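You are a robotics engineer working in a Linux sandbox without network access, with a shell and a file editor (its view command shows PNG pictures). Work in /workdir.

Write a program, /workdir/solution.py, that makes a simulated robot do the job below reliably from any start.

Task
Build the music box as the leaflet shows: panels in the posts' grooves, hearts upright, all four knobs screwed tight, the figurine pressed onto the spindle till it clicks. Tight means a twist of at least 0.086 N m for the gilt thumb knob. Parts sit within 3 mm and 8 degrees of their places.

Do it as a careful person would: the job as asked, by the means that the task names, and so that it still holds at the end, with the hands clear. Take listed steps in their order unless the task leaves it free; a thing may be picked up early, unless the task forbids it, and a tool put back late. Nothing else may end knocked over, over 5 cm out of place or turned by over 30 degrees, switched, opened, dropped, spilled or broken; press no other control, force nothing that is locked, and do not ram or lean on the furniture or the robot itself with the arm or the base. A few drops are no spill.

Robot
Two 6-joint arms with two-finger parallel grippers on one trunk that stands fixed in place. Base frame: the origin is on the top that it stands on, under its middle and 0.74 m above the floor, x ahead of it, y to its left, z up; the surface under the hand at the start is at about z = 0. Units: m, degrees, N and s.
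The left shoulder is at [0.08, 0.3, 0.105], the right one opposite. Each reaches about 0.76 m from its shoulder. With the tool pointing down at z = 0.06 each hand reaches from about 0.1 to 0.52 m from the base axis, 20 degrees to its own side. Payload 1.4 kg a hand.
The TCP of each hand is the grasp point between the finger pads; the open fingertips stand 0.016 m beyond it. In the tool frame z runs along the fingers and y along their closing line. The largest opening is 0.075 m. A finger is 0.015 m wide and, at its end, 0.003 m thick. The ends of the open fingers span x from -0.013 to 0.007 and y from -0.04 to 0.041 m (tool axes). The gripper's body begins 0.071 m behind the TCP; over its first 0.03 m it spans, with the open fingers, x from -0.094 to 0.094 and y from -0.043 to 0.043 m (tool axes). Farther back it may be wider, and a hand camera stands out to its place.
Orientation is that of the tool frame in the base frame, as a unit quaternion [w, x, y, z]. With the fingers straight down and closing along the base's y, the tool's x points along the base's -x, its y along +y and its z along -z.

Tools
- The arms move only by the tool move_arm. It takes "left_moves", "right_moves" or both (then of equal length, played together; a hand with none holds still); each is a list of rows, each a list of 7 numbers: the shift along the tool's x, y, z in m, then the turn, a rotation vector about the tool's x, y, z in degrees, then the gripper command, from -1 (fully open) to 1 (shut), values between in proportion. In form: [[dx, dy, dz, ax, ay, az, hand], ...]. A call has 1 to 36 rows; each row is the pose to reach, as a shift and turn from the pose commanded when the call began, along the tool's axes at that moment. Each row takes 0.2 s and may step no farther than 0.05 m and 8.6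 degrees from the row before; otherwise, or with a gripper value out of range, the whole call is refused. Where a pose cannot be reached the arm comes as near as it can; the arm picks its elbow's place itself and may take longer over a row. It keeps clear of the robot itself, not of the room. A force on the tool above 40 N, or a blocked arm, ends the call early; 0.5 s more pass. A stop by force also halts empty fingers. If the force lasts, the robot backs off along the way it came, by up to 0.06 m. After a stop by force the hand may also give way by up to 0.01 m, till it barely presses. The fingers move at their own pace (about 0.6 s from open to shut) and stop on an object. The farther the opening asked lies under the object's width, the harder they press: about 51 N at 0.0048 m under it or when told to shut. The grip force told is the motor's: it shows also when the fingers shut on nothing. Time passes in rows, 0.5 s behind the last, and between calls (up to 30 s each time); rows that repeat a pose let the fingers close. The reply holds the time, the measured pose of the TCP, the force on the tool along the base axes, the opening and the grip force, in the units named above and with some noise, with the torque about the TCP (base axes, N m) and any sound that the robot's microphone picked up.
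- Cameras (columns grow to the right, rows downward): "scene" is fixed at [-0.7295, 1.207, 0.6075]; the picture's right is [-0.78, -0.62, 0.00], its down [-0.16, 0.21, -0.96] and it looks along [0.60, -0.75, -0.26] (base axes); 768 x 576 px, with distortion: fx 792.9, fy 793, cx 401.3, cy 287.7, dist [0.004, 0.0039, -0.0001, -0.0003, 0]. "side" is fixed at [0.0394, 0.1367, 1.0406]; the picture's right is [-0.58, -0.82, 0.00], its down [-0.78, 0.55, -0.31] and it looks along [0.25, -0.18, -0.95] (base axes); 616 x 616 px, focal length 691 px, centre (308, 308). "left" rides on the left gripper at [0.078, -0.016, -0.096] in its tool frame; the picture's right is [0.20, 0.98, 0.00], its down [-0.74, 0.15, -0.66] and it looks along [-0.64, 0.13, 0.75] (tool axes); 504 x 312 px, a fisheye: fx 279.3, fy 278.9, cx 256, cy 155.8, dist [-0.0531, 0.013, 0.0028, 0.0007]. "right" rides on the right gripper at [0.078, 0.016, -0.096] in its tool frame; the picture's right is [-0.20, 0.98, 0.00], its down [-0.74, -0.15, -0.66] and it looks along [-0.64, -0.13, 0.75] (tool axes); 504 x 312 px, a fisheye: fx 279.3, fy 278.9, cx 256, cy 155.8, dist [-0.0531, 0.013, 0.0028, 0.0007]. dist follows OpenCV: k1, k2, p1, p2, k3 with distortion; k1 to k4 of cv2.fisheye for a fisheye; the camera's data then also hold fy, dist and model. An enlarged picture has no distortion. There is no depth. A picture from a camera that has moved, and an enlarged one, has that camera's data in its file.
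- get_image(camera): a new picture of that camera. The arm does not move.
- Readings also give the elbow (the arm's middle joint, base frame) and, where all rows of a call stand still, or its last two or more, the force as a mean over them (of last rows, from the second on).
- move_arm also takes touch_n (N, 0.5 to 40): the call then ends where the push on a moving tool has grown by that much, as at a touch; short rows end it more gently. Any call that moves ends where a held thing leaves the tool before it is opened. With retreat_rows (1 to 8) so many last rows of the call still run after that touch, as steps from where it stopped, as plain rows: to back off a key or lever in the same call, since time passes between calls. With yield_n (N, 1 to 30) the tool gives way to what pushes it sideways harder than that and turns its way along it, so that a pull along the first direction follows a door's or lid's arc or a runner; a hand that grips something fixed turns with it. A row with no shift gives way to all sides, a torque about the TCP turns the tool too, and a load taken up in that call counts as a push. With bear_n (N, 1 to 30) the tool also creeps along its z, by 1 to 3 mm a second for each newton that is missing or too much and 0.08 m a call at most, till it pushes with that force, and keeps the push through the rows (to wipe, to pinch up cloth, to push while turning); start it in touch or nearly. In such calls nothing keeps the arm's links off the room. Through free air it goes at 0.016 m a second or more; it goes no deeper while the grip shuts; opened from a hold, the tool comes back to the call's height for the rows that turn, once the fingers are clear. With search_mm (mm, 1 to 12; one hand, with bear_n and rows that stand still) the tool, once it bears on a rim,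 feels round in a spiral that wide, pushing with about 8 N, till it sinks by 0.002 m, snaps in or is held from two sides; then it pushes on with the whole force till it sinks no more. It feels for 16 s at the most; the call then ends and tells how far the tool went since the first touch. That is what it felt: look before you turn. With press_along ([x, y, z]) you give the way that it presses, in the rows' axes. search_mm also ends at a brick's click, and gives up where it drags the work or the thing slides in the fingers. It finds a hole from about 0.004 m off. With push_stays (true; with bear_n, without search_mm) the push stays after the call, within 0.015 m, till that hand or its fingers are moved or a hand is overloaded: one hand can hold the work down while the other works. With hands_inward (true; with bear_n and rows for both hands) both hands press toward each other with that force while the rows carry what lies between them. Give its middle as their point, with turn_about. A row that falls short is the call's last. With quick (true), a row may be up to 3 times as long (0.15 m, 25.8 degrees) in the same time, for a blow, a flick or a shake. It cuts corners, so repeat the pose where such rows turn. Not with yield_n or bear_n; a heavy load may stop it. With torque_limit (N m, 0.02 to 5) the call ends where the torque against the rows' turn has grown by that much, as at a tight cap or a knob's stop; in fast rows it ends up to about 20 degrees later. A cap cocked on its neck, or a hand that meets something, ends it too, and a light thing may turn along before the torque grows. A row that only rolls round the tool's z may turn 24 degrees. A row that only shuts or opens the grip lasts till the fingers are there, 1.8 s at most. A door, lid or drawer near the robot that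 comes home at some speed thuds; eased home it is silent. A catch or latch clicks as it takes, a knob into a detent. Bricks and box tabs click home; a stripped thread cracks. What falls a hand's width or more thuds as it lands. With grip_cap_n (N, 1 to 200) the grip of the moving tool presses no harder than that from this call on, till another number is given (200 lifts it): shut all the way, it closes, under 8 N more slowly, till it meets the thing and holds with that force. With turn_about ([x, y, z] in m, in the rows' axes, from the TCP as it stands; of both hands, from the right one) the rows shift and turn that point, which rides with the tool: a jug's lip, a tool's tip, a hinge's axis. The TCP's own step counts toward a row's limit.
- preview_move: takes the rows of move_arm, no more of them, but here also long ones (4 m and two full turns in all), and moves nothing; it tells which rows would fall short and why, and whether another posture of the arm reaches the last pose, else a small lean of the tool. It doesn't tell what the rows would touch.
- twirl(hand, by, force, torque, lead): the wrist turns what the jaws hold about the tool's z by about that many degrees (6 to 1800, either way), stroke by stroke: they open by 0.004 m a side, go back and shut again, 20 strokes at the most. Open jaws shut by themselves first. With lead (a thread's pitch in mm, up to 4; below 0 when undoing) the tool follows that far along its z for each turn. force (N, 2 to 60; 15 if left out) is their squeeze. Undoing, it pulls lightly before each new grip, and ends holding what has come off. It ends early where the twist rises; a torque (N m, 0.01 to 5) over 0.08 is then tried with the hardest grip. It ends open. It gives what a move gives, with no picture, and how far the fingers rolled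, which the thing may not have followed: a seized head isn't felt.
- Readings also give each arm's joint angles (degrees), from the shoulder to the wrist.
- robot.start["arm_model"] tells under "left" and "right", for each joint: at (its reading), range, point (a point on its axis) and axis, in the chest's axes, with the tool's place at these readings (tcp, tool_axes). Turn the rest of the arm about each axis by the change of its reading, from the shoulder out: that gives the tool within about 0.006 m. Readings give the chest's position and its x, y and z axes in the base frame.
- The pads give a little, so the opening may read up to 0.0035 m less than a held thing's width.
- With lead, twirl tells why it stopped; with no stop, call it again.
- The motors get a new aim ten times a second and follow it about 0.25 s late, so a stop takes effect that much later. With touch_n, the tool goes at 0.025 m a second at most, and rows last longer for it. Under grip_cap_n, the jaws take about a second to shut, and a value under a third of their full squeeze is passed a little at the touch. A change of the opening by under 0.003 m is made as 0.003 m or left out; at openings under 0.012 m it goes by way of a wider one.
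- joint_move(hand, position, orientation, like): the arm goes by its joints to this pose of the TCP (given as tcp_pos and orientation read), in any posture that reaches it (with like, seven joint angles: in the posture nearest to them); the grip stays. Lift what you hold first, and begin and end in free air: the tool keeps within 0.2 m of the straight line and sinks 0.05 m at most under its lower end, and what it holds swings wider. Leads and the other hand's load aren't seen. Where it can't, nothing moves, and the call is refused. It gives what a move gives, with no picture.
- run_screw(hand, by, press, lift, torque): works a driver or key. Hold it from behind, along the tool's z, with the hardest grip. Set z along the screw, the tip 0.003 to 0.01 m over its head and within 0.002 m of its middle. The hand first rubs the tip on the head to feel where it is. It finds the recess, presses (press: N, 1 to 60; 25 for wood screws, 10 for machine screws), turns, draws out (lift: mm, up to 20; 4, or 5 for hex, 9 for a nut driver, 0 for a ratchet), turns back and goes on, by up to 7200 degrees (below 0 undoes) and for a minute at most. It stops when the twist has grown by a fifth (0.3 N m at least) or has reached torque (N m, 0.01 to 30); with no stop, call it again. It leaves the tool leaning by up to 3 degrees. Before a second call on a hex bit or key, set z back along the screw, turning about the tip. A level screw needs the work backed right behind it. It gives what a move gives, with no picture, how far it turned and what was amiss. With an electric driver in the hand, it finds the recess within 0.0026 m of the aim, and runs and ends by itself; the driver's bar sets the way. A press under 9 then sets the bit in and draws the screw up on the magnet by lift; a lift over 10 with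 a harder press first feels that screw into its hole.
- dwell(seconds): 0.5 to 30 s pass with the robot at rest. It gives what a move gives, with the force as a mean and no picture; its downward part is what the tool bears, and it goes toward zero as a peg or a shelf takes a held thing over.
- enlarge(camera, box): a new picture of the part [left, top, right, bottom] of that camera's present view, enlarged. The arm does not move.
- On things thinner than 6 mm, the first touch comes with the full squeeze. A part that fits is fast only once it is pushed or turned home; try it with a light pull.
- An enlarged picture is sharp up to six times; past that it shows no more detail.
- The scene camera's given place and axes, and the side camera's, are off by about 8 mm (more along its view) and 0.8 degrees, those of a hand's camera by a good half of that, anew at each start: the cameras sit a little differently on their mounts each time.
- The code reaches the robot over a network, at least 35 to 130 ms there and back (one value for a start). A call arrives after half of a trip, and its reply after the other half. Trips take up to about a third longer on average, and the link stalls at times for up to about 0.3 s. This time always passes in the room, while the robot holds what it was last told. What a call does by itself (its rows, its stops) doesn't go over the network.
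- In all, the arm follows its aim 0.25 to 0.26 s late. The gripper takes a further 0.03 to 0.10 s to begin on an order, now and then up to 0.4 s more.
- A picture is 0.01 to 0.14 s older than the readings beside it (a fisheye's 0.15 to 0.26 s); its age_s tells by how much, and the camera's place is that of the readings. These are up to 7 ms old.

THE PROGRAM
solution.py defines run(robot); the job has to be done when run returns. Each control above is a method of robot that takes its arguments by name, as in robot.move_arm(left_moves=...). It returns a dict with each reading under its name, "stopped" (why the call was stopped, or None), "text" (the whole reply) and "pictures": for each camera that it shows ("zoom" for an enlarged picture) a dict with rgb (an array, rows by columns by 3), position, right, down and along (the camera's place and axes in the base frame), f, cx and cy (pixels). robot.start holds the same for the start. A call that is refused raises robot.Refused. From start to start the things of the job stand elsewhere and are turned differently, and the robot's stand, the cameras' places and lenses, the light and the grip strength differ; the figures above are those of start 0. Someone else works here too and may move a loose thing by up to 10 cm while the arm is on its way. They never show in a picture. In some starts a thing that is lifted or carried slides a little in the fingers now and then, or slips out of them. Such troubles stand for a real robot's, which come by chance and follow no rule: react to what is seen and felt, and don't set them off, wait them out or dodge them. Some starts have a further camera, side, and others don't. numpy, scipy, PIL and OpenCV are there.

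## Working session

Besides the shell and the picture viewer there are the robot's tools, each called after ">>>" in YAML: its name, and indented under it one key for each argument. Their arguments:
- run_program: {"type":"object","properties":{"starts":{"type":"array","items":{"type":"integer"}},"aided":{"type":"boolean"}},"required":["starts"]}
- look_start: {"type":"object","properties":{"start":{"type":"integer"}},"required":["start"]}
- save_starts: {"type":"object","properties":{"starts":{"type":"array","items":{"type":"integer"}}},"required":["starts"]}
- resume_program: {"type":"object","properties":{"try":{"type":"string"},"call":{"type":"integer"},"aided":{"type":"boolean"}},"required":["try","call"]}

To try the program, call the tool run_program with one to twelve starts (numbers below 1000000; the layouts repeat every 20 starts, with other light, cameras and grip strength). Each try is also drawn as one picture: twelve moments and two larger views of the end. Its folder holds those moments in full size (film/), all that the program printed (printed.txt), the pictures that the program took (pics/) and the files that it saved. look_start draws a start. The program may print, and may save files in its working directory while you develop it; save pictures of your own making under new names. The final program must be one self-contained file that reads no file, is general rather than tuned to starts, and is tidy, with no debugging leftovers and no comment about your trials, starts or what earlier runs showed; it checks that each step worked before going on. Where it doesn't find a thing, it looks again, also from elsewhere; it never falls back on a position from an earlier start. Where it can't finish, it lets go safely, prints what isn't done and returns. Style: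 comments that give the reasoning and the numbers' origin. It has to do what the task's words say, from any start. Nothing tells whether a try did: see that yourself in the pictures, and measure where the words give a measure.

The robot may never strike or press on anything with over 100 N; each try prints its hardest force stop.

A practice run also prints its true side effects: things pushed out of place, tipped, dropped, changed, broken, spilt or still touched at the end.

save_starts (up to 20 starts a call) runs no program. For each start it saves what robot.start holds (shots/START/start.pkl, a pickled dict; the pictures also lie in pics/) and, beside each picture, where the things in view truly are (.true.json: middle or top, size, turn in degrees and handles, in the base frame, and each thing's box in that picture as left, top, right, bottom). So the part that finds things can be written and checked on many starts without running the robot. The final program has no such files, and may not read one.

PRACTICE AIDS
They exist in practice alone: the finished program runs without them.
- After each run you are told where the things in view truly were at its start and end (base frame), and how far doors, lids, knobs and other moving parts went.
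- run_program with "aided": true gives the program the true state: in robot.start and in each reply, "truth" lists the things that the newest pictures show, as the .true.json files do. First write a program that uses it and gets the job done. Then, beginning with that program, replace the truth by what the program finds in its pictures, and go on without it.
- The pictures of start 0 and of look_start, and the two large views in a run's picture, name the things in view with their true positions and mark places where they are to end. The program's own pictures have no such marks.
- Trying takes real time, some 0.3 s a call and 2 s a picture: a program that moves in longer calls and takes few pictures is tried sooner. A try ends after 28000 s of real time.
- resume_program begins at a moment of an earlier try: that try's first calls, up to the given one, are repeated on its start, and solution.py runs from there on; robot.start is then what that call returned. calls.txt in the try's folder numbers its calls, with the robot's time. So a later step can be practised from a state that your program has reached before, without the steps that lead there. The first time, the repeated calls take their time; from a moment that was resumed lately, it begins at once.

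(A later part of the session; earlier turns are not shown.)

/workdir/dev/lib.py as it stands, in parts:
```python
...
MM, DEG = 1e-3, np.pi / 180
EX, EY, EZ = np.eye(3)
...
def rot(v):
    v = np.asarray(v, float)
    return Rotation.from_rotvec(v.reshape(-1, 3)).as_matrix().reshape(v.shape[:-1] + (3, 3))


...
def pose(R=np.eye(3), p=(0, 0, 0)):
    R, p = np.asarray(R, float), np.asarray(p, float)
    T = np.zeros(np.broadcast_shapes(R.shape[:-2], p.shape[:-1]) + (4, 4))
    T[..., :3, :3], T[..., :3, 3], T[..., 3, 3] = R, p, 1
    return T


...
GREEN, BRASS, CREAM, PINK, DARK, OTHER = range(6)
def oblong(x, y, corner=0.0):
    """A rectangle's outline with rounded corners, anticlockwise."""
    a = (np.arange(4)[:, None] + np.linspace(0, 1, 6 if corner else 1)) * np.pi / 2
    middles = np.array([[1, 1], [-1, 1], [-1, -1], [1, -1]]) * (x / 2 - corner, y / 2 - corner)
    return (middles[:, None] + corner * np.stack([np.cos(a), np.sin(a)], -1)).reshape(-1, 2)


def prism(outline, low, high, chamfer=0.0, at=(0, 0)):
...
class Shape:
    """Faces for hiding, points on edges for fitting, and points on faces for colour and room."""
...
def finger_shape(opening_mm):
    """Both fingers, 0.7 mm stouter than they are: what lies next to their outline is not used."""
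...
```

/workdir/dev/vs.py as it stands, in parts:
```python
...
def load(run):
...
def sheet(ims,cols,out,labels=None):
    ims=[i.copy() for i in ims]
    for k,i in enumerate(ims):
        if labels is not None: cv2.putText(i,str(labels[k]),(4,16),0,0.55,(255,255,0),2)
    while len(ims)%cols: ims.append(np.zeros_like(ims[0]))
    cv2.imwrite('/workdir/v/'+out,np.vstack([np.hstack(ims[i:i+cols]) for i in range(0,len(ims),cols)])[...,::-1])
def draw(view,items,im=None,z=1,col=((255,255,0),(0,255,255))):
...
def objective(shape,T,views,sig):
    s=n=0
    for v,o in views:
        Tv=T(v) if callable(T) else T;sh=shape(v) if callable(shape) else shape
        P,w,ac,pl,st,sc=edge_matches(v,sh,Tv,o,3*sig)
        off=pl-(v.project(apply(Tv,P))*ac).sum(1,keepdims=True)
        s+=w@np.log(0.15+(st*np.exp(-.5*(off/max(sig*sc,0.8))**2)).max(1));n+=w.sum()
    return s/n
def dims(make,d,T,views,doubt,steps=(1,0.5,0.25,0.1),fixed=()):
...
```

>>> run_program:
  starts: [1,2,3,4,5,6,10,16,17,12]

```text
start 1: the program ran to its end; ended at 79 s after 35 calls; force stops 0; side effects: none; picture: runs/009_start1/film.png
truly, at the start (base frame, m): musical movement middle [0.332, -0.09, 0.054], turned -167.0 degrees; grooved corner post middle [0.456, 0.174, 0.043], turned -148.0 degrees; grooved corner post middle [0.49, 0.007, 0.043], turned 72.0 degrees; grooved corner post middle [0.197, 0.039, 0.043], turned -90.0 degrees; grooved corner post middle [0.193, 0.003, 0.043], turned 171.0 degrees; long striped panel middle [0.42, 0.34, 0.041], turned -90.0 degrees; long striped panel middle [0.36, 0.34, 0.041], turned -90.0 degrees; short striped panel middle [0.3, 0.34, 0.041], turned -90.0 degrees; short striped panel middle [0.24, 0.34, 0.041],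 turned -90.0 degrees; music box deck middle [0.42, -0.322, 0.027], turned -24.0 degrees; gilt thumb knob middle [0.27, -0.12, 0.028], turned -90.0 degrees; gilt thumb knob middle [0.27, -0.175, 0.028], turned -90.0 degrees; gilt thumb knob middle [0.27, -0.23, 0.028], turned -90.0 degrees; gilt thumb knob middle [0.27, -0.285, 0.028], turned -90.0 degrees; turntable figurine middle [0.302, -0.34, 0.034], turned 11.0 degrees; rose-print napkin middle [0.29, -0.523, 0.018], its own corners [[0.259, -0.455, 0.001], [0.165, -0.549, 0.003], [0.4, -0.551, 0.001], [0.365, -0.447, 0.002]], 27% lying open
truly, at the end (base frame, m): musical movement middle [0.332, -0.09, 0.054], turned -167.0 degrees; grooved corner post middle [0.456, 0.174, 0.043], turned -148.0 degrees; grooved corner post middle [0.49, 0.007, 0.043], turned 72.0 degrees; grooved corner post middle [0.197, 0.039, 0.043], turned -90.0 degrees; grooved corner post middle [0.193, 0.003, 0.043], turned 171.0 degrees; long striped panel middle [0.42, 0.34, 0.041], turned -90.0 degrees; long striped panel middle [0.36, 0.34, 0.041], turned -90.0 degrees; short striped panel middle [0.3, 0.34, 0.041], turned -90.0 degrees; short striped panel middle [0.24, 0.34, 0.041], turned -90.0 degrees; music box deck middle [0.42, -0.322, 0.027], turned -24.0 degrees; gilt thumb knob middle [0.27, -0.12, 0.028], turned -90.0 degrees; gilt thumb knob middle [0.27, -0.175, 0.028], turned -90.0 degrees; gilt thumb knob middle [0.27, -0.23, 0.028], turned -90.0 degrees; gilt thumb knob middle [0.27, -0.285, 0.028], turned -90.0 degrees; turntable figurine middle [0.302, -0.34, 0.034], turned 11.0 degrees; music box plinth middle [0.345, 0.03, 0.055], turned -90.0 degrees
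[1, 1, 1, 1, 1, 1, 1, 1, 1, 1, 1, 1, 1, 1, 1, 1] [np.float64(84.4), np.float64(86.2), np.float64(3.8), np.float64(2.7), np.float64(1.1), np.float64(3.4), np.float64(0.7), np.float64(0.9), np.float64(2.1), np.float64(4.2), np.float64(2.7), np.float64(0.6), np.float64(1.3), np.float64(1.2), np.float64(1.6), np.float64(0.4)] [array([-0.35, -0.03, -0.  ]), array([-0.36, -0.03, -0.  ])]

start 2: the program crashed; ended at 16 s after 11 calls; force stops 0; side effects: none; picture: runs/009_start2/film.png
truly, at the start (base frame, m): musical movement middle [0.368, 0.098, 0.054], turned -108.0 degrees; grooved corner post middle [0.268, 0.05, 0.043], turned 93.0 degrees; grooved corner post middle [0.392, -0.161, 0.043], turned -91.0 degrees; grooved corner post middle [0.143, -0.062, 0.043], turned -148.0 degrees; grooved corner post middle [0.152, 0.058, 0.043], turned -113.0 degrees; long striped panel middle [0.37, 0.24, 0.041], turned -90.0 degrees; long striped panel middle [0.31, 0.24, 0.041], turned -90.0 degrees; short striped panel middle [0.25, 0.24, 0.041], turned -90.0 degrees; short striped panel middle [0.19, 0.24, 0.041], turned -90.0 degrees; music box deck middle [0.335, -0.295, 0.027], turned -90.0 degrees; gilt thumb knob middle [0.22, -0.22, 0.028], turned -90.0 degrees; gilt thumb knob middle [0.22, -0.275, 0.028], turned -90.0 degrees; gilt thumb knob middle [0.22, -0.33, 0.028], turned -90.0 degrees; gilt thumb knob middle [0.22, -0.385, 0.028], turned -90.0 degrees; turntable figurine middle [0.285, -0.41, 0.034], turned -46.0 degrees; pink baby t-shirt middle [0.218, 0.476, 0.034], its own corners (two of the hem, then the upper outer ends) [[0.17, 0.437, 0.002], [0.201, 0.454, 0.002], [0.298, 0.425, 0.006], [0.181, 0.566, 0.001]], the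 middle of its top edge [0.298, 0.519, 0.008], 23% lying open
truly, at the end (base frame, m): musical movement middle [0.368, 0.098, 0.054], turned -108.0 degrees; grooved corner post middle [0.268, 0.05, 0.043], turned 93.0 degrees; grooved corner post middle [0.392, -0.161, 0.043], turned -91.0 degrees; grooved corner post middle [0.143, -0.062, 0.043], turned -148.0 degrees; grooved corner post middle [0.152, 0.058, 0.043], turned -113.0 degrees; long striped panel middle [0.37, 0.24, 0.041], turned -90.0 degrees; long striped panel middle [0.31, 0.24, 0.041], turned -90.0 degrees; short striped panel middle [0.25, 0.24, 0.041], turned -90.0 degrees; short striped panel middle [0.19, 0.24, 0.041], turned -90.0 degrees; music box deck middle [0.335, -0.295, 0.027], turned -90.0 degrees; gilt thumb knob middle [0.22, -0.22, 0.028], turned -90.0 degrees; gilt thumb knob middle [0.22, -0.275, 0.028], turned -90.0 degrees; gilt thumb knob middle [0.22, -0.33, 0.028], turned -90.0 degrees; gilt thumb knob middle [0.22, -0.385, 0.028], turned -90.0 degrees; turntable figurine middle [0.285, -0.41, 0.034], turned -46.0 degrees; rose-print napkin middle [0.24, -0.623, 0.018], its own corners [[0.209, -0.555, 0.001], [0.115, -0.649, 0.003], [0.35, -0.651, 0.001], [0.315, -0.547, 0.002]], 27% lying open
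Traceback (most recent call last):
  File "solution.py", line 1105, in run
    c=Cell(robot);c.survey()
                  ~~~~~~~~^^
  File "solution.py", line 1087, in survey
    views.append(self.go_and_look(arm, point, 0.25, [v.eye for v in views], 62 * DEG))
                 ~~~~~~~~~~~~~~~~^^^^^^^^^^^^^^^^^^^^^^^^^^^^^^^^^^^^^^^^^^^^^^^^^^^^
  File "solution.py", line 1075, in go_and_look
    self.travel(arm, sights, room)
    ~~~~~~~~~~~^^^^^^^^^^^^^^^^^^^
  File "solution.py", line 1058, in travel
    raise Trouble(f'the {arm.name} arm finds no way')
<run_path>.Trouble: the right arm finds no way

start 3: the program ran to its end; ended at 70 s after 34 calls; force stops 0; side effects: none; picture: runs/009_start3/film.png
truly, at the start (base frame, m): musical movement middle [0.452, -0.054, 0.054], turned 94.0 degrees; grooved corner post middle [0.438, 0.03, 0.043], turned -43.0 degrees; grooved corner post middle [0.494, -0.182, 0.043], turned -149.0 degrees; grooved corner post middle [0.168, 0.116, 0.025], turned -64.0 degrees; grooved corner post middle [0.207, 0.095, 0.043], turned -178.0 degrees; long striped panel middle [0.42, 0.24, 0.041], turned -90.0 degrees; long striped panel middle [0.36, 0.24, 0.041], turned -90.0 degrees; short striped panel middle [0.3, 0.24, 0.041], turned -90.0 degrees; short striped panel middle [0.24, 0.24, 0.041], turned -90.0 degrees; music box deck middle [0.374, -0.315, 0.027], turned -176.0 degrees; gilt thumb knob middle [0.27, -0.22, 0.028], turned -90.0 degrees; gilt thumb knob middle [0.27, -0.275, 0.028], turned -90.0 degrees; gilt thumb knob middle [0.27, -0.33, 0.028], turned -90.0 degrees; gilt thumb knob middle [0.27, -0.385, 0.028], turned -90.0 degrees; turntable figurine middle [0.363, -0.478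, 0.032], turned -88.0 degrees; pink baby t-shirt middle [0.268, 0.476, 0.034], its own corners (two of the hem, then the upper outer ends) [[0.22, 0.437, 0.002], [0.251, 0.454, 0.002], [0.348, 0.425, 0.006], [0.231, 0.566, 0.001]], the middle of its top edge [0.348, 0.519, 0.008], 23% lying open
truly, at the end (base frame, m): musical movement middle [0.452, -0.054, 0.054], turned 94.0 degrees; grooved corner post middle [0.438, 0.03, 0.043], turned -43.0 degrees; grooved corner post middle [0.494, -0.182, 0.043], turned -149.0 degrees; grooved corner post middle [0.168, 0.116, 0.025], turned -64.0 degrees; grooved corner post middle [0.207, 0.095, 0.043], turned -178.0 degrees; long striped panel middle [0.42, 0.24, 0.041], turned -90.0 degrees; long striped panel middle [0.36, 0.24, 0.041], turned -90.0 degrees; short striped panel middle [0.3, 0.24, 0.041], turned -90.0 degrees; short striped panel middle [0.24, 0.24, 0.041], turned -90.0 degrees; music box deck middle [0.374, -0.315, 0.027], turned -176.0 degrees; gilt thumb knob middle [0.27, -0.22, 0.028], turned -90.0 degrees; gilt thumb knob middle [0.27, -0.275, 0.028], turned -90.0 degrees; gilt thumb knob middle [0.27, -0.33, 0.028], turned -90.0 degrees; gilt thumb knob middle [0.27, -0.385, 0.028], turned -90.0 degrees; turntable figurine middle [0.363, -0.478, 0.032], turned -88.0 degrees; music box plinth middle [0.345, -0.07, 0.055], turned -90.0 degrees
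[1, 1, 1, 1, 1, 1, 1, 1, 1, 1, 1, 1, 1, 1, 1, 1] [np.float64(32.3), np.float64(33.1), np.float64(9.8), np.float64(3.6), np.float64(1.3), np.float64(3.1), np.float64(2.0), np.float64(1.7), np.float64(0.6), np.float64(5.2), np.float64(3.8), np.float64(0.5), np.float64(3.4), np.float64(1.1), np.float64(1.0), np.float64(1.8)] [array([-0.34,  0.07, -0.01]), array([-0.34,  0.07, -0.  ])]

start 4: the program ran to its end; ended at 63 s after 34 calls; force stops 0; side effects: none; picture: runs/009_start4/film.png
truly, at the start (base frame, m): musical movement middle [0.478, 0.1, 0.054], turned -62.0 degrees; grooved corner post middle [0.35, 0.143, 0.043], turned -70.0 degrees; grooved corner post middle [0.427, -0.061, 0.043], turned 87.0 degrees; grooved corner post middle [0.167, -0.021, 0.02], turned -93.0 degrees; grooved corner post middle [0.265, -0.133, 0.043], turned 21.0 degrees; long striped panel middle [0.42, 0.24, 0.041], turned -90.0 degrees; long striped panel middle [0.36, 0.24, 0.041], turned -90.0 degrees; short striped panel middle [0.3, 0.24, 0.041], turned -90.0 degrees; short striped panel middle [0.24, 0.24, 0.041], turned -90.0 degrees; music box deck middle [0.419, -0.299, 0.027], turned 171.0 degrees; gilt thumb knob middle [0.27, -0.22, 0.028], turned -90.0 degrees; gilt thumb knob middle [0.27, -0.275, 0.028], turned -90.0 degrees; gilt thumb knob middle [0.27, -0.33, 0.028], turned -90.0 degrees; gilt thumb knob middle [0.27, -0.385, 0.028], turned -90.0 degrees; turntable figurine middle [0.475, -0.402, 0.034], turned 33.0 degrees; pink baby t-shirt middle [0.268, 0.476, 0.034], its own corners (two of the hem, then the upper outer ends) [[0.22, 0.437, 0.002], [0.251, 0.454, 0.002], [0.348, 0.425, 0.006], [0.231, 0.566, 0.001]], the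 middle of its top edge [0.348, 0.519, 0.008], 23% lying open
truly, at the end (base frame, m): musical movement middle [0.478, 0.1, 0.054], turned -62.0 degrees; grooved corner post middle [0.35, 0.143, 0.043], turned -70.0 degrees; grooved corner post middle [0.427, -0.061, 0.043], turned 87.0 degrees; grooved corner post middle [0.167, -0.021, 0.02], turned -93.0 degrees; grooved corner post middle [0.265, -0.133, 0.043], turned 21.0 degrees; long striped panel middle [0.42, 0.24, 0.041], turned -90.0 degrees; long striped panel middle [0.36, 0.24, 0.041], turned -90.0 degrees; short striped panel middle [0.3, 0.24, 0.041], turned -90.0 degrees; short striped panel middle [0.24, 0.24, 0.041], turned -90.0 degrees; music box deck middle [0.419, -0.299, 0.027], turned 171.0 degrees; gilt thumb knob middle [0.27, -0.22, 0.028], turned -90.0 degrees; gilt thumb knob middle [0.27, -0.275, 0.028], turned -90.0 degrees; gilt thumb knob middle [0.27, -0.33, 0.028], turned -90.0 degrees; gilt thumb knob middle [0.27, -0.385, 0.028], turned -90.0 degrees; turntable figurine middle [0.475, -0.402, 0.034], turned 33.0 degrees; music box plinth middle [0.345, -0.07, 0.055], turned -90.0 degrees
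[1, 1, 1, 1, 1, 1, 1, 1, 1, 1, 1, 1, 1, 1, 1, 1] [np.float64(28.9), np.float64(34.8), np.float64(10.9), np.float64(2.0), np.float64(1.0), np.float64(1.2), np.float64(1.8), np.float64(1.1), np.float64(0.7), np.float64(4.6), np.float64(7.4), np.float64(0.9), np.float64(2.0), np.float64(1.2), np.float64(0.7), np.float64(0.8)] [array([-0.33,  0.07, -0.  ]), array([-0.34,  0.07, -0.  ])]

start 5: the program ran to its end; ended at 69 s after 34 calls; force stops 0; side effects: none; picture: runs/009_start5/film.png
truly, at the start (base frame, m): musical movement middle [0.464, -0.022, 0.054], turned -170.0 degrees; grooved corner post middle [0.446, -0.153, 0.043], turned 152.0 degrees; grooved corner post middle [0.494, -0.124, 0.043], turned 97.0 degrees; grooved corner post middle [0.252, -0.099, 0.043], turned -89.0 degrees; grooved corner post middle [0.136, 0.028, 0.01], turned 84.0 degrees; long striped panel middle [0.42, 0.24, 0.041], turned -90.0 degrees; long striped panel middle [0.36, 0.24, 0.041], turned -90.0 degrees; short striped panel middle [0.3, 0.24, 0.041], turned -90.0 degrees; short striped panel middle [0.24, 0.24, 0.041], turned -90.0 degrees; music box deck middle [0.431, -0.298, 0.027], turned 37.0 degrees; gilt thumb knob middle [0.27, -0.22, 0.028], turned -90.0 degrees; gilt thumb knob middle [0.27, -0.275, 0.028], turned -90.0 degrees; gilt thumb knob middle [0.27, -0.33, 0.028], turned -90.0 degrees; gilt thumb knob middle [0.27, -0.385, 0.028], turned -90.0 degrees; turntable figurine middle [0.346, -0.435, 0.034], turned -21.0 degrees; pink baby t-shirt middle [0.268, 0.476, 0.034], its own corners (two of the hem, then the upper outer ends) [[0.22, 0.437, 0.002], [0.251, 0.454, 0.002], [0.348, 0.425, 0.006], [0.231, 0.566, 0.001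]], the middle of its top edge [0.348, 0.519, 0.008], 23% lying open
truly, at the end (base frame, m): musical movement middle [0.464, -0.022, 0.054], turned -170.0 degrees; grooved corner post middle [0.446, -0.153, 0.043], turned 152.0 degrees; grooved corner post middle [0.494, -0.124, 0.043], turned 97.0 degrees; grooved corner post middle [0.252, -0.099, 0.043], turned -89.0 degrees; grooved corner post middle [0.136, 0.028, 0.01], turned 84.0 degrees; long striped panel middle [0.42, 0.24, 0.041], turned -90.0 degrees; long striped panel middle [0.36, 0.24, 0.041], turned -90.0 degrees; short striped panel middle [0.3, 0.24, 0.041], turned -90.0 degrees; short striped panel middle [0.24, 0.24, 0.041], turned -90.0 degrees; music box deck middle [0.431, -0.298, 0.027], turned 37.0 degrees; gilt thumb knob middle [0.27, -0.22, 0.028], turned -90.0 degrees; gilt thumb knob middle [0.27, -0.275, 0.028], turned -90.0 degrees; gilt thumb knob middle [0.27, -0.33, 0.028], turned -90.0 degrees; gilt thumb knob middle [0.27, -0.385, 0.028], turned -90.0 degrees; turntable figurine middle [0.346, -0.435, 0.034], turned -21.0 degrees; music box plinth middle [0.345, -0.07, 0.055], turned -90.0 degrees
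[1, 1, 1, 1, 0, 1, 1, 1, 1, 1, 1, 1, 1, 1, 1, 1] [np.float64(40.9), np.float64(36.2), np.float64(5.3), np.float64(3.5), np.float64(0.0), np.float64(1.2), np.float64(1.4), np.float64(1.1), np.float64(0.3), np.float64(3.2), np.float64(6.3), np.float64(0.2), np.float64(2.9), np.float64(0.7), np.float64(0.3), np.float64(1.5)] [array([-0.35,  0.07, -0.  ]), array([-0.35,  0.07, -0.  ])]

start 6: the program ran to its end; ended at 77 s after 35 calls; force stops 0; side effects: none; picture: runs/009_start6/film.png
truly, at the start (base frame, m): musical movement middle [0.379, 0.216, 0.054], turned 71.0 degrees; grooved corner post middle [0.423, 0.033, 0.043], turned 81.0 degrees; grooved corner post middle [0.443, 0.196, 0.043], turned 5.0 degrees; grooved corner post middle [0.134, 0.19, 0.01], turned -82.0 degrees; grooved corner post middle [0.2, -0.021, 0.043], turned -156.0 degrees; long striped panel middle [0.42, 0.34, 0.041], turned -90.0 degrees; long striped panel middle [0.36, 0.34, 0.041], turned -90.0 degrees; short striped panel middle [0.3, 0.34, 0.041], turned -90.0 degrees; short striped panel middle [0.24, 0.34, 0.041], turned -90.0 degrees; music box deck middle [0.449, -0.345, 0.027], turned -28.0 degrees; gilt thumb knob middle [0.27, -0.12, 0.028], turned -90.0 degrees; gilt thumb knob middle [0.27, -0.175, 0.028], turned -90.0 degrees; gilt thumb knob middle [0.27, -0.23, 0.028], turned -90.0 degrees; gilt thumb knob middle [0.27, -0.285, 0.028], turned -90.0 degrees; turntable figurine middle [0.319, -0.344, 0.034], turned 175.0 degrees; rose-print napkin middle [0.29, -0.523, 0.018], its own corners [[0.259, -0.455, 0.001], [0.165, -0.549, 0.003], [0.4, -0.551, 0.001], [0.365, -0.447, 0.002]], 27% lying open
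truly, at the end (base frame, m): musical movement middle [0.379, 0.216, 0.054], turned 71.0 degrees; grooved corner post middle [0.423, 0.033, 0.043], turned 81.0 degrees; grooved corner post middle [0.443, 0.196, 0.043], turned 5.0 degrees; grooved corner post middle [0.134, 0.19, 0.01], turned -82.0 degrees; grooved corner post middle [0.2, -0.021, 0.043], turned -156.0 degrees; long striped panel middle [0.42, 0.34, 0.041], turned -90.0 degrees; long striped panel middle [0.36, 0.34, 0.041], turned -90.0 degrees; short striped panel middle [0.3, 0.34, 0.041], turned -90.0 degrees; short striped panel middle [0.24, 0.34, 0.041], turned -90.0 degrees; music box deck middle [0.449, -0.345, 0.027], turned -28.0 degrees; gilt thumb knob middle [0.27, -0.12, 0.028], turned -90.0 degrees; gilt thumb knob middle [0.27, -0.175, 0.028], turned -90.0 degrees; gilt thumb knob middle [0.27, -0.23, 0.028], turned -90.0 degrees; gilt thumb knob middle [0.27, -0.285, 0.028], turned -90.0 degrees; turntable figurine middle [0.319, -0.344, 0.034], turned 175.0 degrees; music box plinth middle [0.345, 0.03, 0.055], turned -90.0 degrees
[1, 1, 1, 1, 1, 1, 1, 1, 1, 1, 1, 1, 1, 1, 1, 1] [np.float64(78.7), np.float64(83.3), np.float64(9.4), np.float64(9.7), np.float64(1.4), np.float64(1.0), np.float64(0.9), np.float64(0.9), np.float64(2.3), np.float64(2.0), np.float64(3.8), np.float64(3.3), np.float64(1.5), np.float64(1.0), np.float64(0.6), np.float64(1.3)] [array([-0.34, -0.03, -0.  ]), array([-0.34, -0.03, -0.  ])]

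start 10: the program ran to its end; ended at 72 s after 35 calls; force stops 0; side effects: none; picture: runs/009_start10/film.png
truly, at the start (base frame, m): musical movement middle [0.322, 0.15, 0.054], turned 8.0 degrees; grooved corner post middle [0.466, 0.124, 0.043], turned 148.0 degrees; grooved corner post middle [0.407, 0.148, 0.043], turned 65.0 degrees; grooved corner post middle [0.211, -0.096, 0.043], turned -18.0 degrees; grooved corner post middle [0.144, -0.155, 0.01], turned -56.0 degrees; long striped panel middle [0.42, 0.24, 0.041], turned -90.0 degrees; long striped panel middle [0.36, 0.24, 0.041], turned -90.0 degrees; short striped panel middle [0.3, 0.24, 0.041], turned -90.0 degrees; short striped panel middle [0.24, 0.24, 0.041], turned -90.0 degrees; music box deck middle [0.368, -0.319, 0.027], turned -3.0 degrees; gilt thumb knob middle [0.27, -0.22, 0.028], turned -90.0 degrees; gilt thumb knob middle [0.27, -0.275, 0.028], turned -90.0 degrees; gilt thumb knob middle [0.27, -0.33, 0.028], turned -90.0 degrees; gilt thumb knob middle [0.27, -0.385, 0.028], turned -90.0 degrees; turntable figurine middle [0.412, -0.555, 0.013], turned 93.0 degrees; pink baby t-shirt middle [0.268, 0.476, 0.034], its own corners (two of the hem, then the upper outer ends) [[0.22, 0.437, 0.002], [0.251, 0.454, 0.002], [0.348, 0.425, 0.006], [0.231, 0.566, 0.001]], the middle of its top edge [0.348, 0.519, 0.008], 23% lying open
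truly, at the end (base frame, m): musical movement middle [0.322, 0.15, 0.054], turned 8.0 degrees; grooved corner post middle [0.466, 0.124, 0.043], turned 148.0 degrees; grooved corner post middle [0.407, 0.148, 0.043], turned 65.0 degrees; grooved corner post middle [0.211, -0.096, 0.043], turned -18.0 degrees; grooved corner post middle [0.144, -0.155, 0.01], turned -56.0 degrees; long striped panel middle [0.42, 0.24, 0.041], turned -90.0 degrees; long striped panel middle [0.36, 0.24, 0.041], turned -90.0 degrees; short striped panel middle [0.3, 0.24, 0.041], turned -90.0 degrees; short striped panel middle [0.24, 0.24, 0.041], turned -90.0 degrees; music box deck middle [0.368, -0.319, 0.027], turned -3.0 degrees; gilt thumb knob middle [0.27, -0.22, 0.028], turned -90.0 degrees; gilt thumb knob middle [0.27, -0.275, 0.028], turned -90.0 degrees; gilt thumb knob middle [0.27, -0.33, 0.028], turned -90.0 degrees; gilt thumb knob middle [0.27, -0.385, 0.028], turned -90.0 degrees; turntable figurine middle [0.412, -0.555, 0.013], turned 93.0 degrees; music box plinth middle [0.345, -0.07, 0.055], turned -90.0 degrees
[1, 1, 1, 1, 1, 1, 1, 1, 1, 1, 1, 1, 1, 1, 1, 1] [np.float64(33.3), np.float64(29.8), np.float64(1.8), np.float64(3.3), np.float64(1.3), np.float64(1.6), np.float64(1.8), np.float64(0.9), np.float64(1.7), np.float64(4.7), np.float64(3.7), np.float64(1.1), np.float64(0.4), np.float64(0.2), np.float64(1.0), np.float64(2.5)] [array([-0.34,  0.07, -0.  ]), array([-0.33,  0.07, -0.  ])]

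start 16: the program ran to its end; ended at 71 s after 34 calls; force stops 0; side effects: none; picture: runs/009_start16/film.png
truly, at the start (base frame, m): musical movement middle [0.388, 0.171, 0.054], turned -93.0 degrees; grooved corner post middle [0.338, 0.185, 0.043], turned 5.0 degrees; grooved corner post middle [0.478, -0.025, 0.043], turned -158.0 degrees; grooved corner post middle [0.153, 0.156, 0.01], turned -84.0 degrees; grooved corner post middle [0.263, -0.075, 0.043], turned 44.0 degrees; long striped panel middle [0.42, 0.29, 0.041], turned -90.0 degrees; long striped panel middle [0.36, 0.29, 0.041], turned -90.0 degrees; short striped panel middle [0.3, 0.29, 0.041], turned -90.0 degrees; short striped panel middle [0.24, 0.29, 0.041], turned -90.0 degrees; music box deck middle [0.431, -0.273, 0.027], turned 8.0 degrees; gilt thumb knob middle [0.27, -0.17, 0.028], turned -90.0 degrees; gilt thumb knob middle [0.27, -0.225, 0.028], turned -90.0 degrees; gilt thumb knob middle [0.27, -0.28, 0.028], turned -90.0 degrees; gilt thumb knob middle [0.27, -0.335, 0.028], turned -90.0 degrees; turntable figurine middle [0.287, -0.382, 0.034], turned 15.0 degrees; pink baby t-shirt middle [0.268, 0.526, 0.034], its own corners (two of the hem, then the upper outer ends) [[0.22, 0.487, 0.002], [0.251, 0.504, 0.002], [0.348, 0.475, 0.006], [0.231, 0.616, 0.001]], the middle of its top edge [0.348, 0.569, 0.008], 23% lying open
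truly, at the end (base frame, m): musical movement middle [0.388, 0.171, 0.054], turned -93.0 degrees; grooved corner post middle [0.338, 0.185, 0.043], turned 5.0 degrees; grooved corner post middle [0.478, -0.025, 0.043], turned -158.0 degrees; grooved corner post middle [0.153, 0.156, 0.01], turned -84.0 degrees; grooved corner post middle [0.263, -0.075, 0.043], turned 44.0 degrees; long striped panel middle [0.42, 0.29, 0.041], turned -90.0 degrees; long striped panel middle [0.36, 0.29, 0.041], turned -90.0 degrees; short striped panel middle [0.3, 0.29, 0.041], turned -90.0 degrees; short striped panel middle [0.24, 0.29, 0.041], turned -90.0 degrees; music box deck middle [0.431, -0.273, 0.027], turned 8.0 degrees; gilt thumb knob middle [0.27, -0.17, 0.028], turned -90.0 degrees; gilt thumb knob middle [0.27, -0.225, 0.028], turned -90.0 degrees; gilt thumb knob middle [0.27, -0.28, 0.028], turned -90.0 degrees; gilt thumb knob middle [0.27, -0.335, 0.028], turned -90.0 degrees; turntable figurine middle [0.287, -0.382, 0.034], turned 15.0 degrees; music box plinth middle [0.345, -0.02, 0.055], turned -90.0 degrees
[1, 1, 1, 1, 1, 1, 1, 1, 1, 1, 1, 1, 1, 1, 1, 1] [np.float64(44.4), np.float64(41.8), np.float64(9.5), np.float64(2.4), np.float64(1.5), np.float64(2.4), np.float64(1.4), np.float64(1.2), np.float64(0.2), np.float64(6.4), np.float64(2.4), np.float64(1.4), np.float64(1.9), np.float64(1.3), np.float64(0.8), np.float64(0.5)] [array([-0.34,  0.02, -0.  ]), array([-0.33,  0.02, -0.01])]

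start 17: the program crashed; ended at 14 s after 11 calls; force stops 0; side effects: none; picture: runs/009_start17/film.png
truly, at the start (base frame, m): musical movement middle [0.386, -0.232, 0.054], turned 141.0 degrees; grooved corner post middle [0.34, -0.025, 0.043], turned 5.0 degrees; grooved corner post middle [0.432, 0.002, 0.043], turned -97.0 degrees; grooved corner post middle [0.085, -0.157, 0.01], turned -85.0 degrees; grooved corner post middle [0.186, -0.091, 0.043], turned 91.0 degrees; long striped panel middle [0.37, 0.19, 0.041], turned -90.0 degrees; long striped panel middle [0.31, 0.19, 0.041], turned -90.0 degrees; short striped panel middle [0.25, 0.19, 0.041], turned -90.0 degrees; short striped panel middle [0.19, 0.19, 0.041], turned -90.0 degrees; music box deck middle [0.386, -0.38, 0.027], turned 60.0 degrees; gilt thumb knob middle [0.22, -0.27, 0.028], turned -90.0 degrees; gilt thumb knob middle [0.22, -0.325, 0.028], turned -90.0 degrees; gilt thumb knob middle [0.22, -0.38, 0.028], turned -90.0 degrees; gilt thumb knob middle [0.22, -0.435, 0.028], turned -90.0 degrees; turntable figurine middle [0.259, -0.548, 0.026], turned -130.0 degrees; music box plinth middle [0.295, -0.12, 0.055], turned -90.0 degrees
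truly, at the end (base frame, m): musical movement middle [0.386, -0.232, 0.054], turned 141.0 degrees; grooved corner post middle [0.34, -0.025, 0.043], turned 5.0 degrees; grooved corner post middle [0.432, 0.002, 0.043], turned -97.0 degrees; grooved corner post middle [0.085, -0.157, 0.01], turned -85.0 degrees; grooved corner post middle [0.186, -0.091, 0.043], turned 91.0 degrees; long striped panel middle [0.37, 0.19, 0.041], turned -90.0 degrees; long striped panel middle [0.31, 0.19, 0.041], turned -90.0 degrees; short striped panel middle [0.25, 0.19, 0.041], turned -90.0 degrees; short striped panel middle [0.19, 0.19, 0.041], turned -90.0 degrees; music box deck middle [0.386, -0.38, 0.027], turned 60.0 degrees; gilt thumb knob middle [0.22, -0.27, 0.028], turned -90.0 degrees; gilt thumb knob middle [0.22, -0.325, 0.028], turned -90.0 degrees; gilt thumb knob middle [0.22, -0.38, 0.028], turned -90.0 degrees; gilt thumb knob middle [0.22, -0.435, 0.028], turned -90.0 degrees; turntable figurine middle [0.259, -0.548, 0.026], turned -130.0 degrees; rose-print napkin middle [0.24, -0.673, 0.018], its own corners [[0.209, -0.605, 0.001], [0.115, -0.699, 0.003], [0.35, -0.701, 0.001], [0.315, -0.597, 0.002]], 27% lying open
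Traceback (most recent call last):
  File "solution.py", line 1105, in run
    c=Cell(robot);c.survey()
                  ~~~~~~~~^^
  File "solution.py", line 1087, in survey
    views.append(self.go_and_look(arm, point, 0.25, [v.eye for v in views], 62 * DEG))
                 ~~~~~~~~~~~~~~~~^^^^^^^^^^^^^^^^^^^^^^^^^^^^^^^^^^^^^^^^^^^^^^^^^^^^
  File "solution.py", line 1075, in go_and_look
    self.travel(arm, sights, room)
    ~~~~~~~~~~~^^^^^^^^^^^^^^^^^^^
  File "solution.py", line 1058, in travel
    raise Trouble(f'the {arm.name} arm finds no way')
<run_path>.Trouble: the right arm finds no way

start 12: the program ran to its end; ended at 76 s after 36 calls; force stops 0; side effects: none; picture: runs/009_start12/film.png
truly, at the start (base frame, m): musical movement middle [0.466, 0.079, 0.054], turned 45.0 degrees; grooved corner post middle [0.31, 0.135, 0.043], turned -59.0 degrees; grooved corner post middle [0.482, -0.026, 0.043], turned 45.0 degrees; grooved corner post middle [0.239, -0.01, 0.043], turned -67.0 degrees; grooved corner post middle [0.264, 0.039, 0.043], turned -178.0 degrees; long striped panel middle [0.42, 0.34, 0.041], turned -90.0 degrees; long striped panel middle [0.36, 0.34, 0.041], turned -90.0 degrees; short striped panel middle [0.3, 0.34, 0.041], turned -90.0 degrees; short striped panel middle [0.24, 0.34, 0.041], turned -90.0 degrees; music box deck middle [0.364, -0.219, 0.027], turned 176.0 degrees; gilt thumb knob middle [0.27, -0.12, 0.028], turned -90.0 degrees; gilt thumb knob middle [0.27, -0.175, 0.028], turned -90.0 degrees; gilt thumb knob middle [0.27, -0.23, 0.028], turned -90.0 degrees; gilt thumb knob middle [0.27, -0.285, 0.028], turned -90.0 degrees; turntable figurine middle [0.293, -0.334, 0.034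], turned 75.0 degrees; rose-print napkin middle [0.29, -0.523, 0.018], its own corners [[0.259, -0.455, 0.001], [0.165, -0.549, 0.003], [0.4, -0.551, 0.001], [0.365, -0.447, 0.002]], 27% lying open
truly, at the end (base frame, m): musical movement middle [0.466, 0.079, 0.054], turned 45.0 degrees; grooved corner post middle [0.31, 0.135, 0.043], turned -59.0 degrees; grooved corner post middle [0.482, -0.026, 0.043], turned 45.0 degrees; grooved corner post middle [0.239, -0.01, 0.043], turned -67.0 degrees; grooved corner post middle [0.264, 0.039, 0.043], turned -178.0 degrees; long striped panel middle [0.42, 0.34, 0.041], turned -90.0 degrees; long striped panel middle [0.36, 0.34, 0.041], turned -90.0 degrees; short striped panel middle [0.3, 0.34, 0.041], turned -90.0 degrees; short striped panel middle [0.24, 0.34, 0.041], turned -90.0 degrees; music box deck middle [0.364, -0.219, 0.027], turned 176.0 degrees; gilt thumb knob middle [0.27, -0.12, 0.028], turned -90.0 degrees; gilt thumb knob middle [0.27, -0.175, 0.028], turned -90.0 degrees; gilt thumb knob middle [0.27, -0.23, 0.028], turned -90.0 degrees; gilt thumb knob middle [0.27, -0.285, 0.028], turned -90.0 degrees; turntable figurine middle [0.293, -0.334, 0.034], turned 75.0 degrees; music box plinth middle [0.345, 0.03, 0.055], turned -90.0 degrees
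[1, 1, 1, 1, 1, 1, 1, 1, 1, 1, 1, 1, 1, 1, 1, 1] [np.float64(85.9), np.float64(85.7), np.float64(6.0), np.float64(2.9), np.float64(2.5), np.float64(1.8), np.float64(1.0), np.float64(1.3), np.float64(1.3), np.float64(2.0), np.float64(1.2), np.float64(1.0), np.float64(1.1), np.float64(1.2), np.float64(1.5), np.float64(1.4)] [array([-0.36, -0.03,  0.  ]), array([-0.34, -0.03, -0.  ])]
```

```bash
cd /workdir/dev
python3 - <<'E'
from vs import *
V=load('009_start4')
sheet([cv2.resize(V[k].rgb,(336,336),interpolation=cv2.INTER_AREA) for k in (0,2,3,4,5,6,7,8,10,13,14,15)],4,'a.png',(0,2,3,4,5,6,7,8,10,13,14,15))
E
```

```text
(no output)
```

View /workdir/v/a.png

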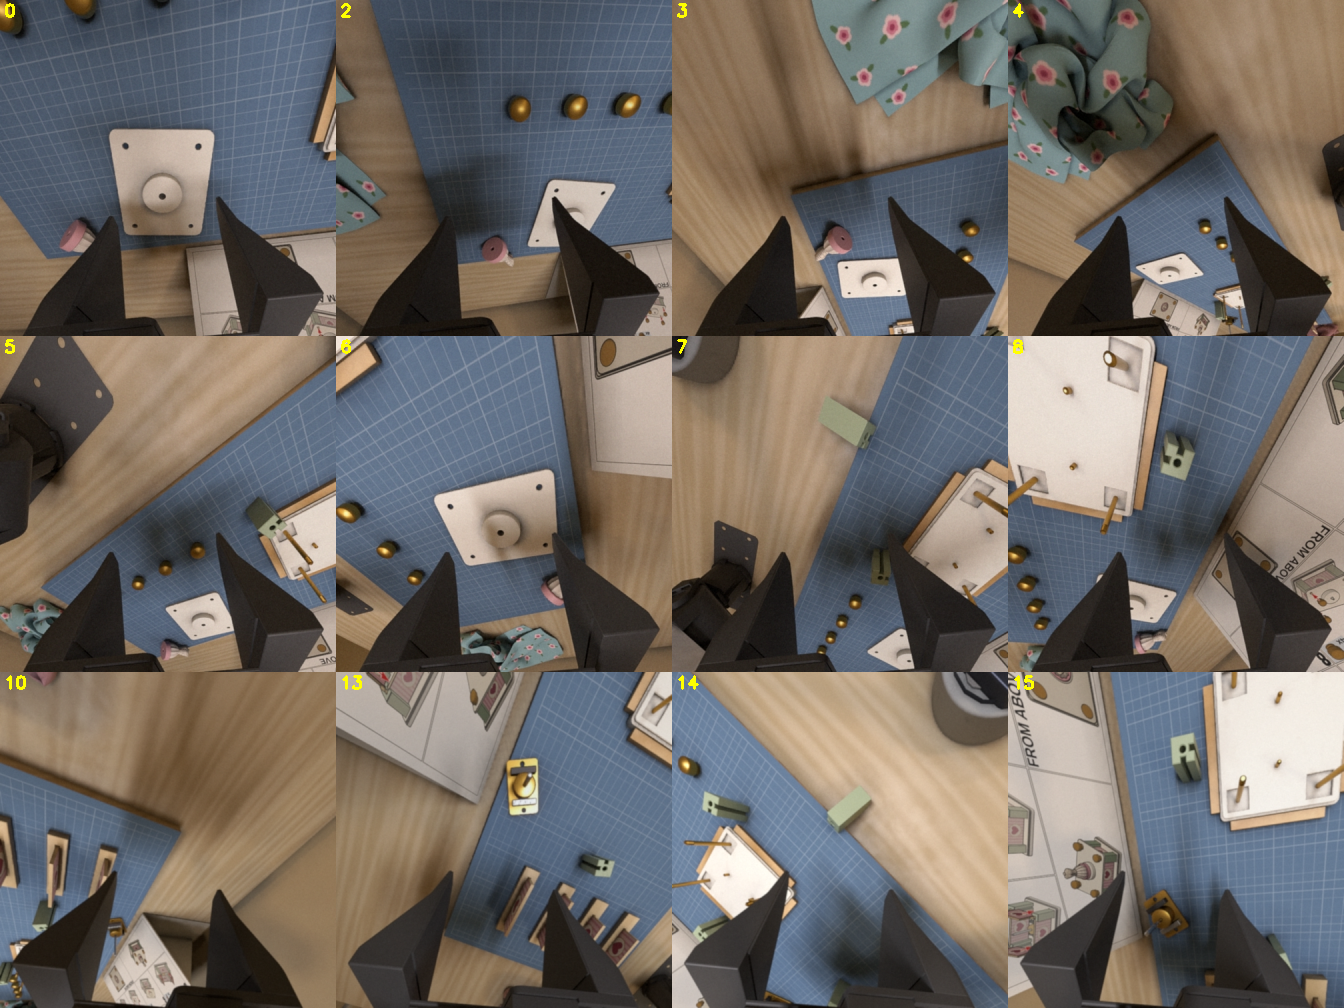

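```bash
cd /workdir/dev && python3 - <<'E'
from vs import *
import json
def mk(x0,z0,ang,L,W,y0):
    R=prism(oblong(L,W),-3,0)+(L/2,y0,0)
    return Shape((OTHER,R@rot(-EY*ang*DEG).T+(x0,0,z0)),spacing=8)
for run in ('009_start4','009_start1'):
    V=load(run);views=[(V[k],[(finger_shape(75),V.meta[k]['tool'])]) for k in range(16)]
    best=max((objective(mk(x0,0,a,300,420,0),pose(),views,2*MM),x0,a) for x0 in range(160,200,4) for a in range(36,84,4));print(best)
    d,_=dims(mk,dict(x0=best[1],z0=0,ang=best[2],L=300,W=420,y0=0),pose(),views,None,(4,2,1))
sheet([cv2.resize(draw(views[k][0],[(mk(**d),pose())]),(336,336)) for k in (0,6,8,10,13,15)],6,'a.png')
for s in range(20):
    t=json.load(open(glob.glob('../shots/%d/pics/*scene*.true.json'%s)[0]))
    print(s,[(x['name'][:6],x.get('top_z')) for x in t['things'] if 'top_z' in x],end=' ')
E
```

```text
(np.float64(-0.5462596239478011), 184, 64)
{'x0': 182, 'z0': 4, 'ang': 61, 'L': 306, 'W': 420, 'y0': 0} -0.484
(np.float64(-0.7118149010311153), 180, 60)
{'x0': 180, 'z0': 7, 'ang': 60, 'L': 296, 'W': 419, 'y0': 0} -0.409
0 [('pink b', 0.113)] 1 [('rose-p', 0.068)] 2 [('pink b', 0.113)] 3 [('pink b', 0.113)] 4 [('pink b', 0.113)] 5 [('pink b', 0.113)] 6 [('rose-p', 0.068)] 7 [] 8 [('pink b', 0.113)] 9 [('pink b', 0.113)] 10 [('pink b', 0.113)] 11 [] 12 [('rose-p', 0.068)] 13 [('pink b', 0.113)] 14 [('pink b', 0.113)] 15 [] 16 [('pink b', 0.113)] 17 [] 18 [('rose-p', 0.068)] 19 [] 
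```

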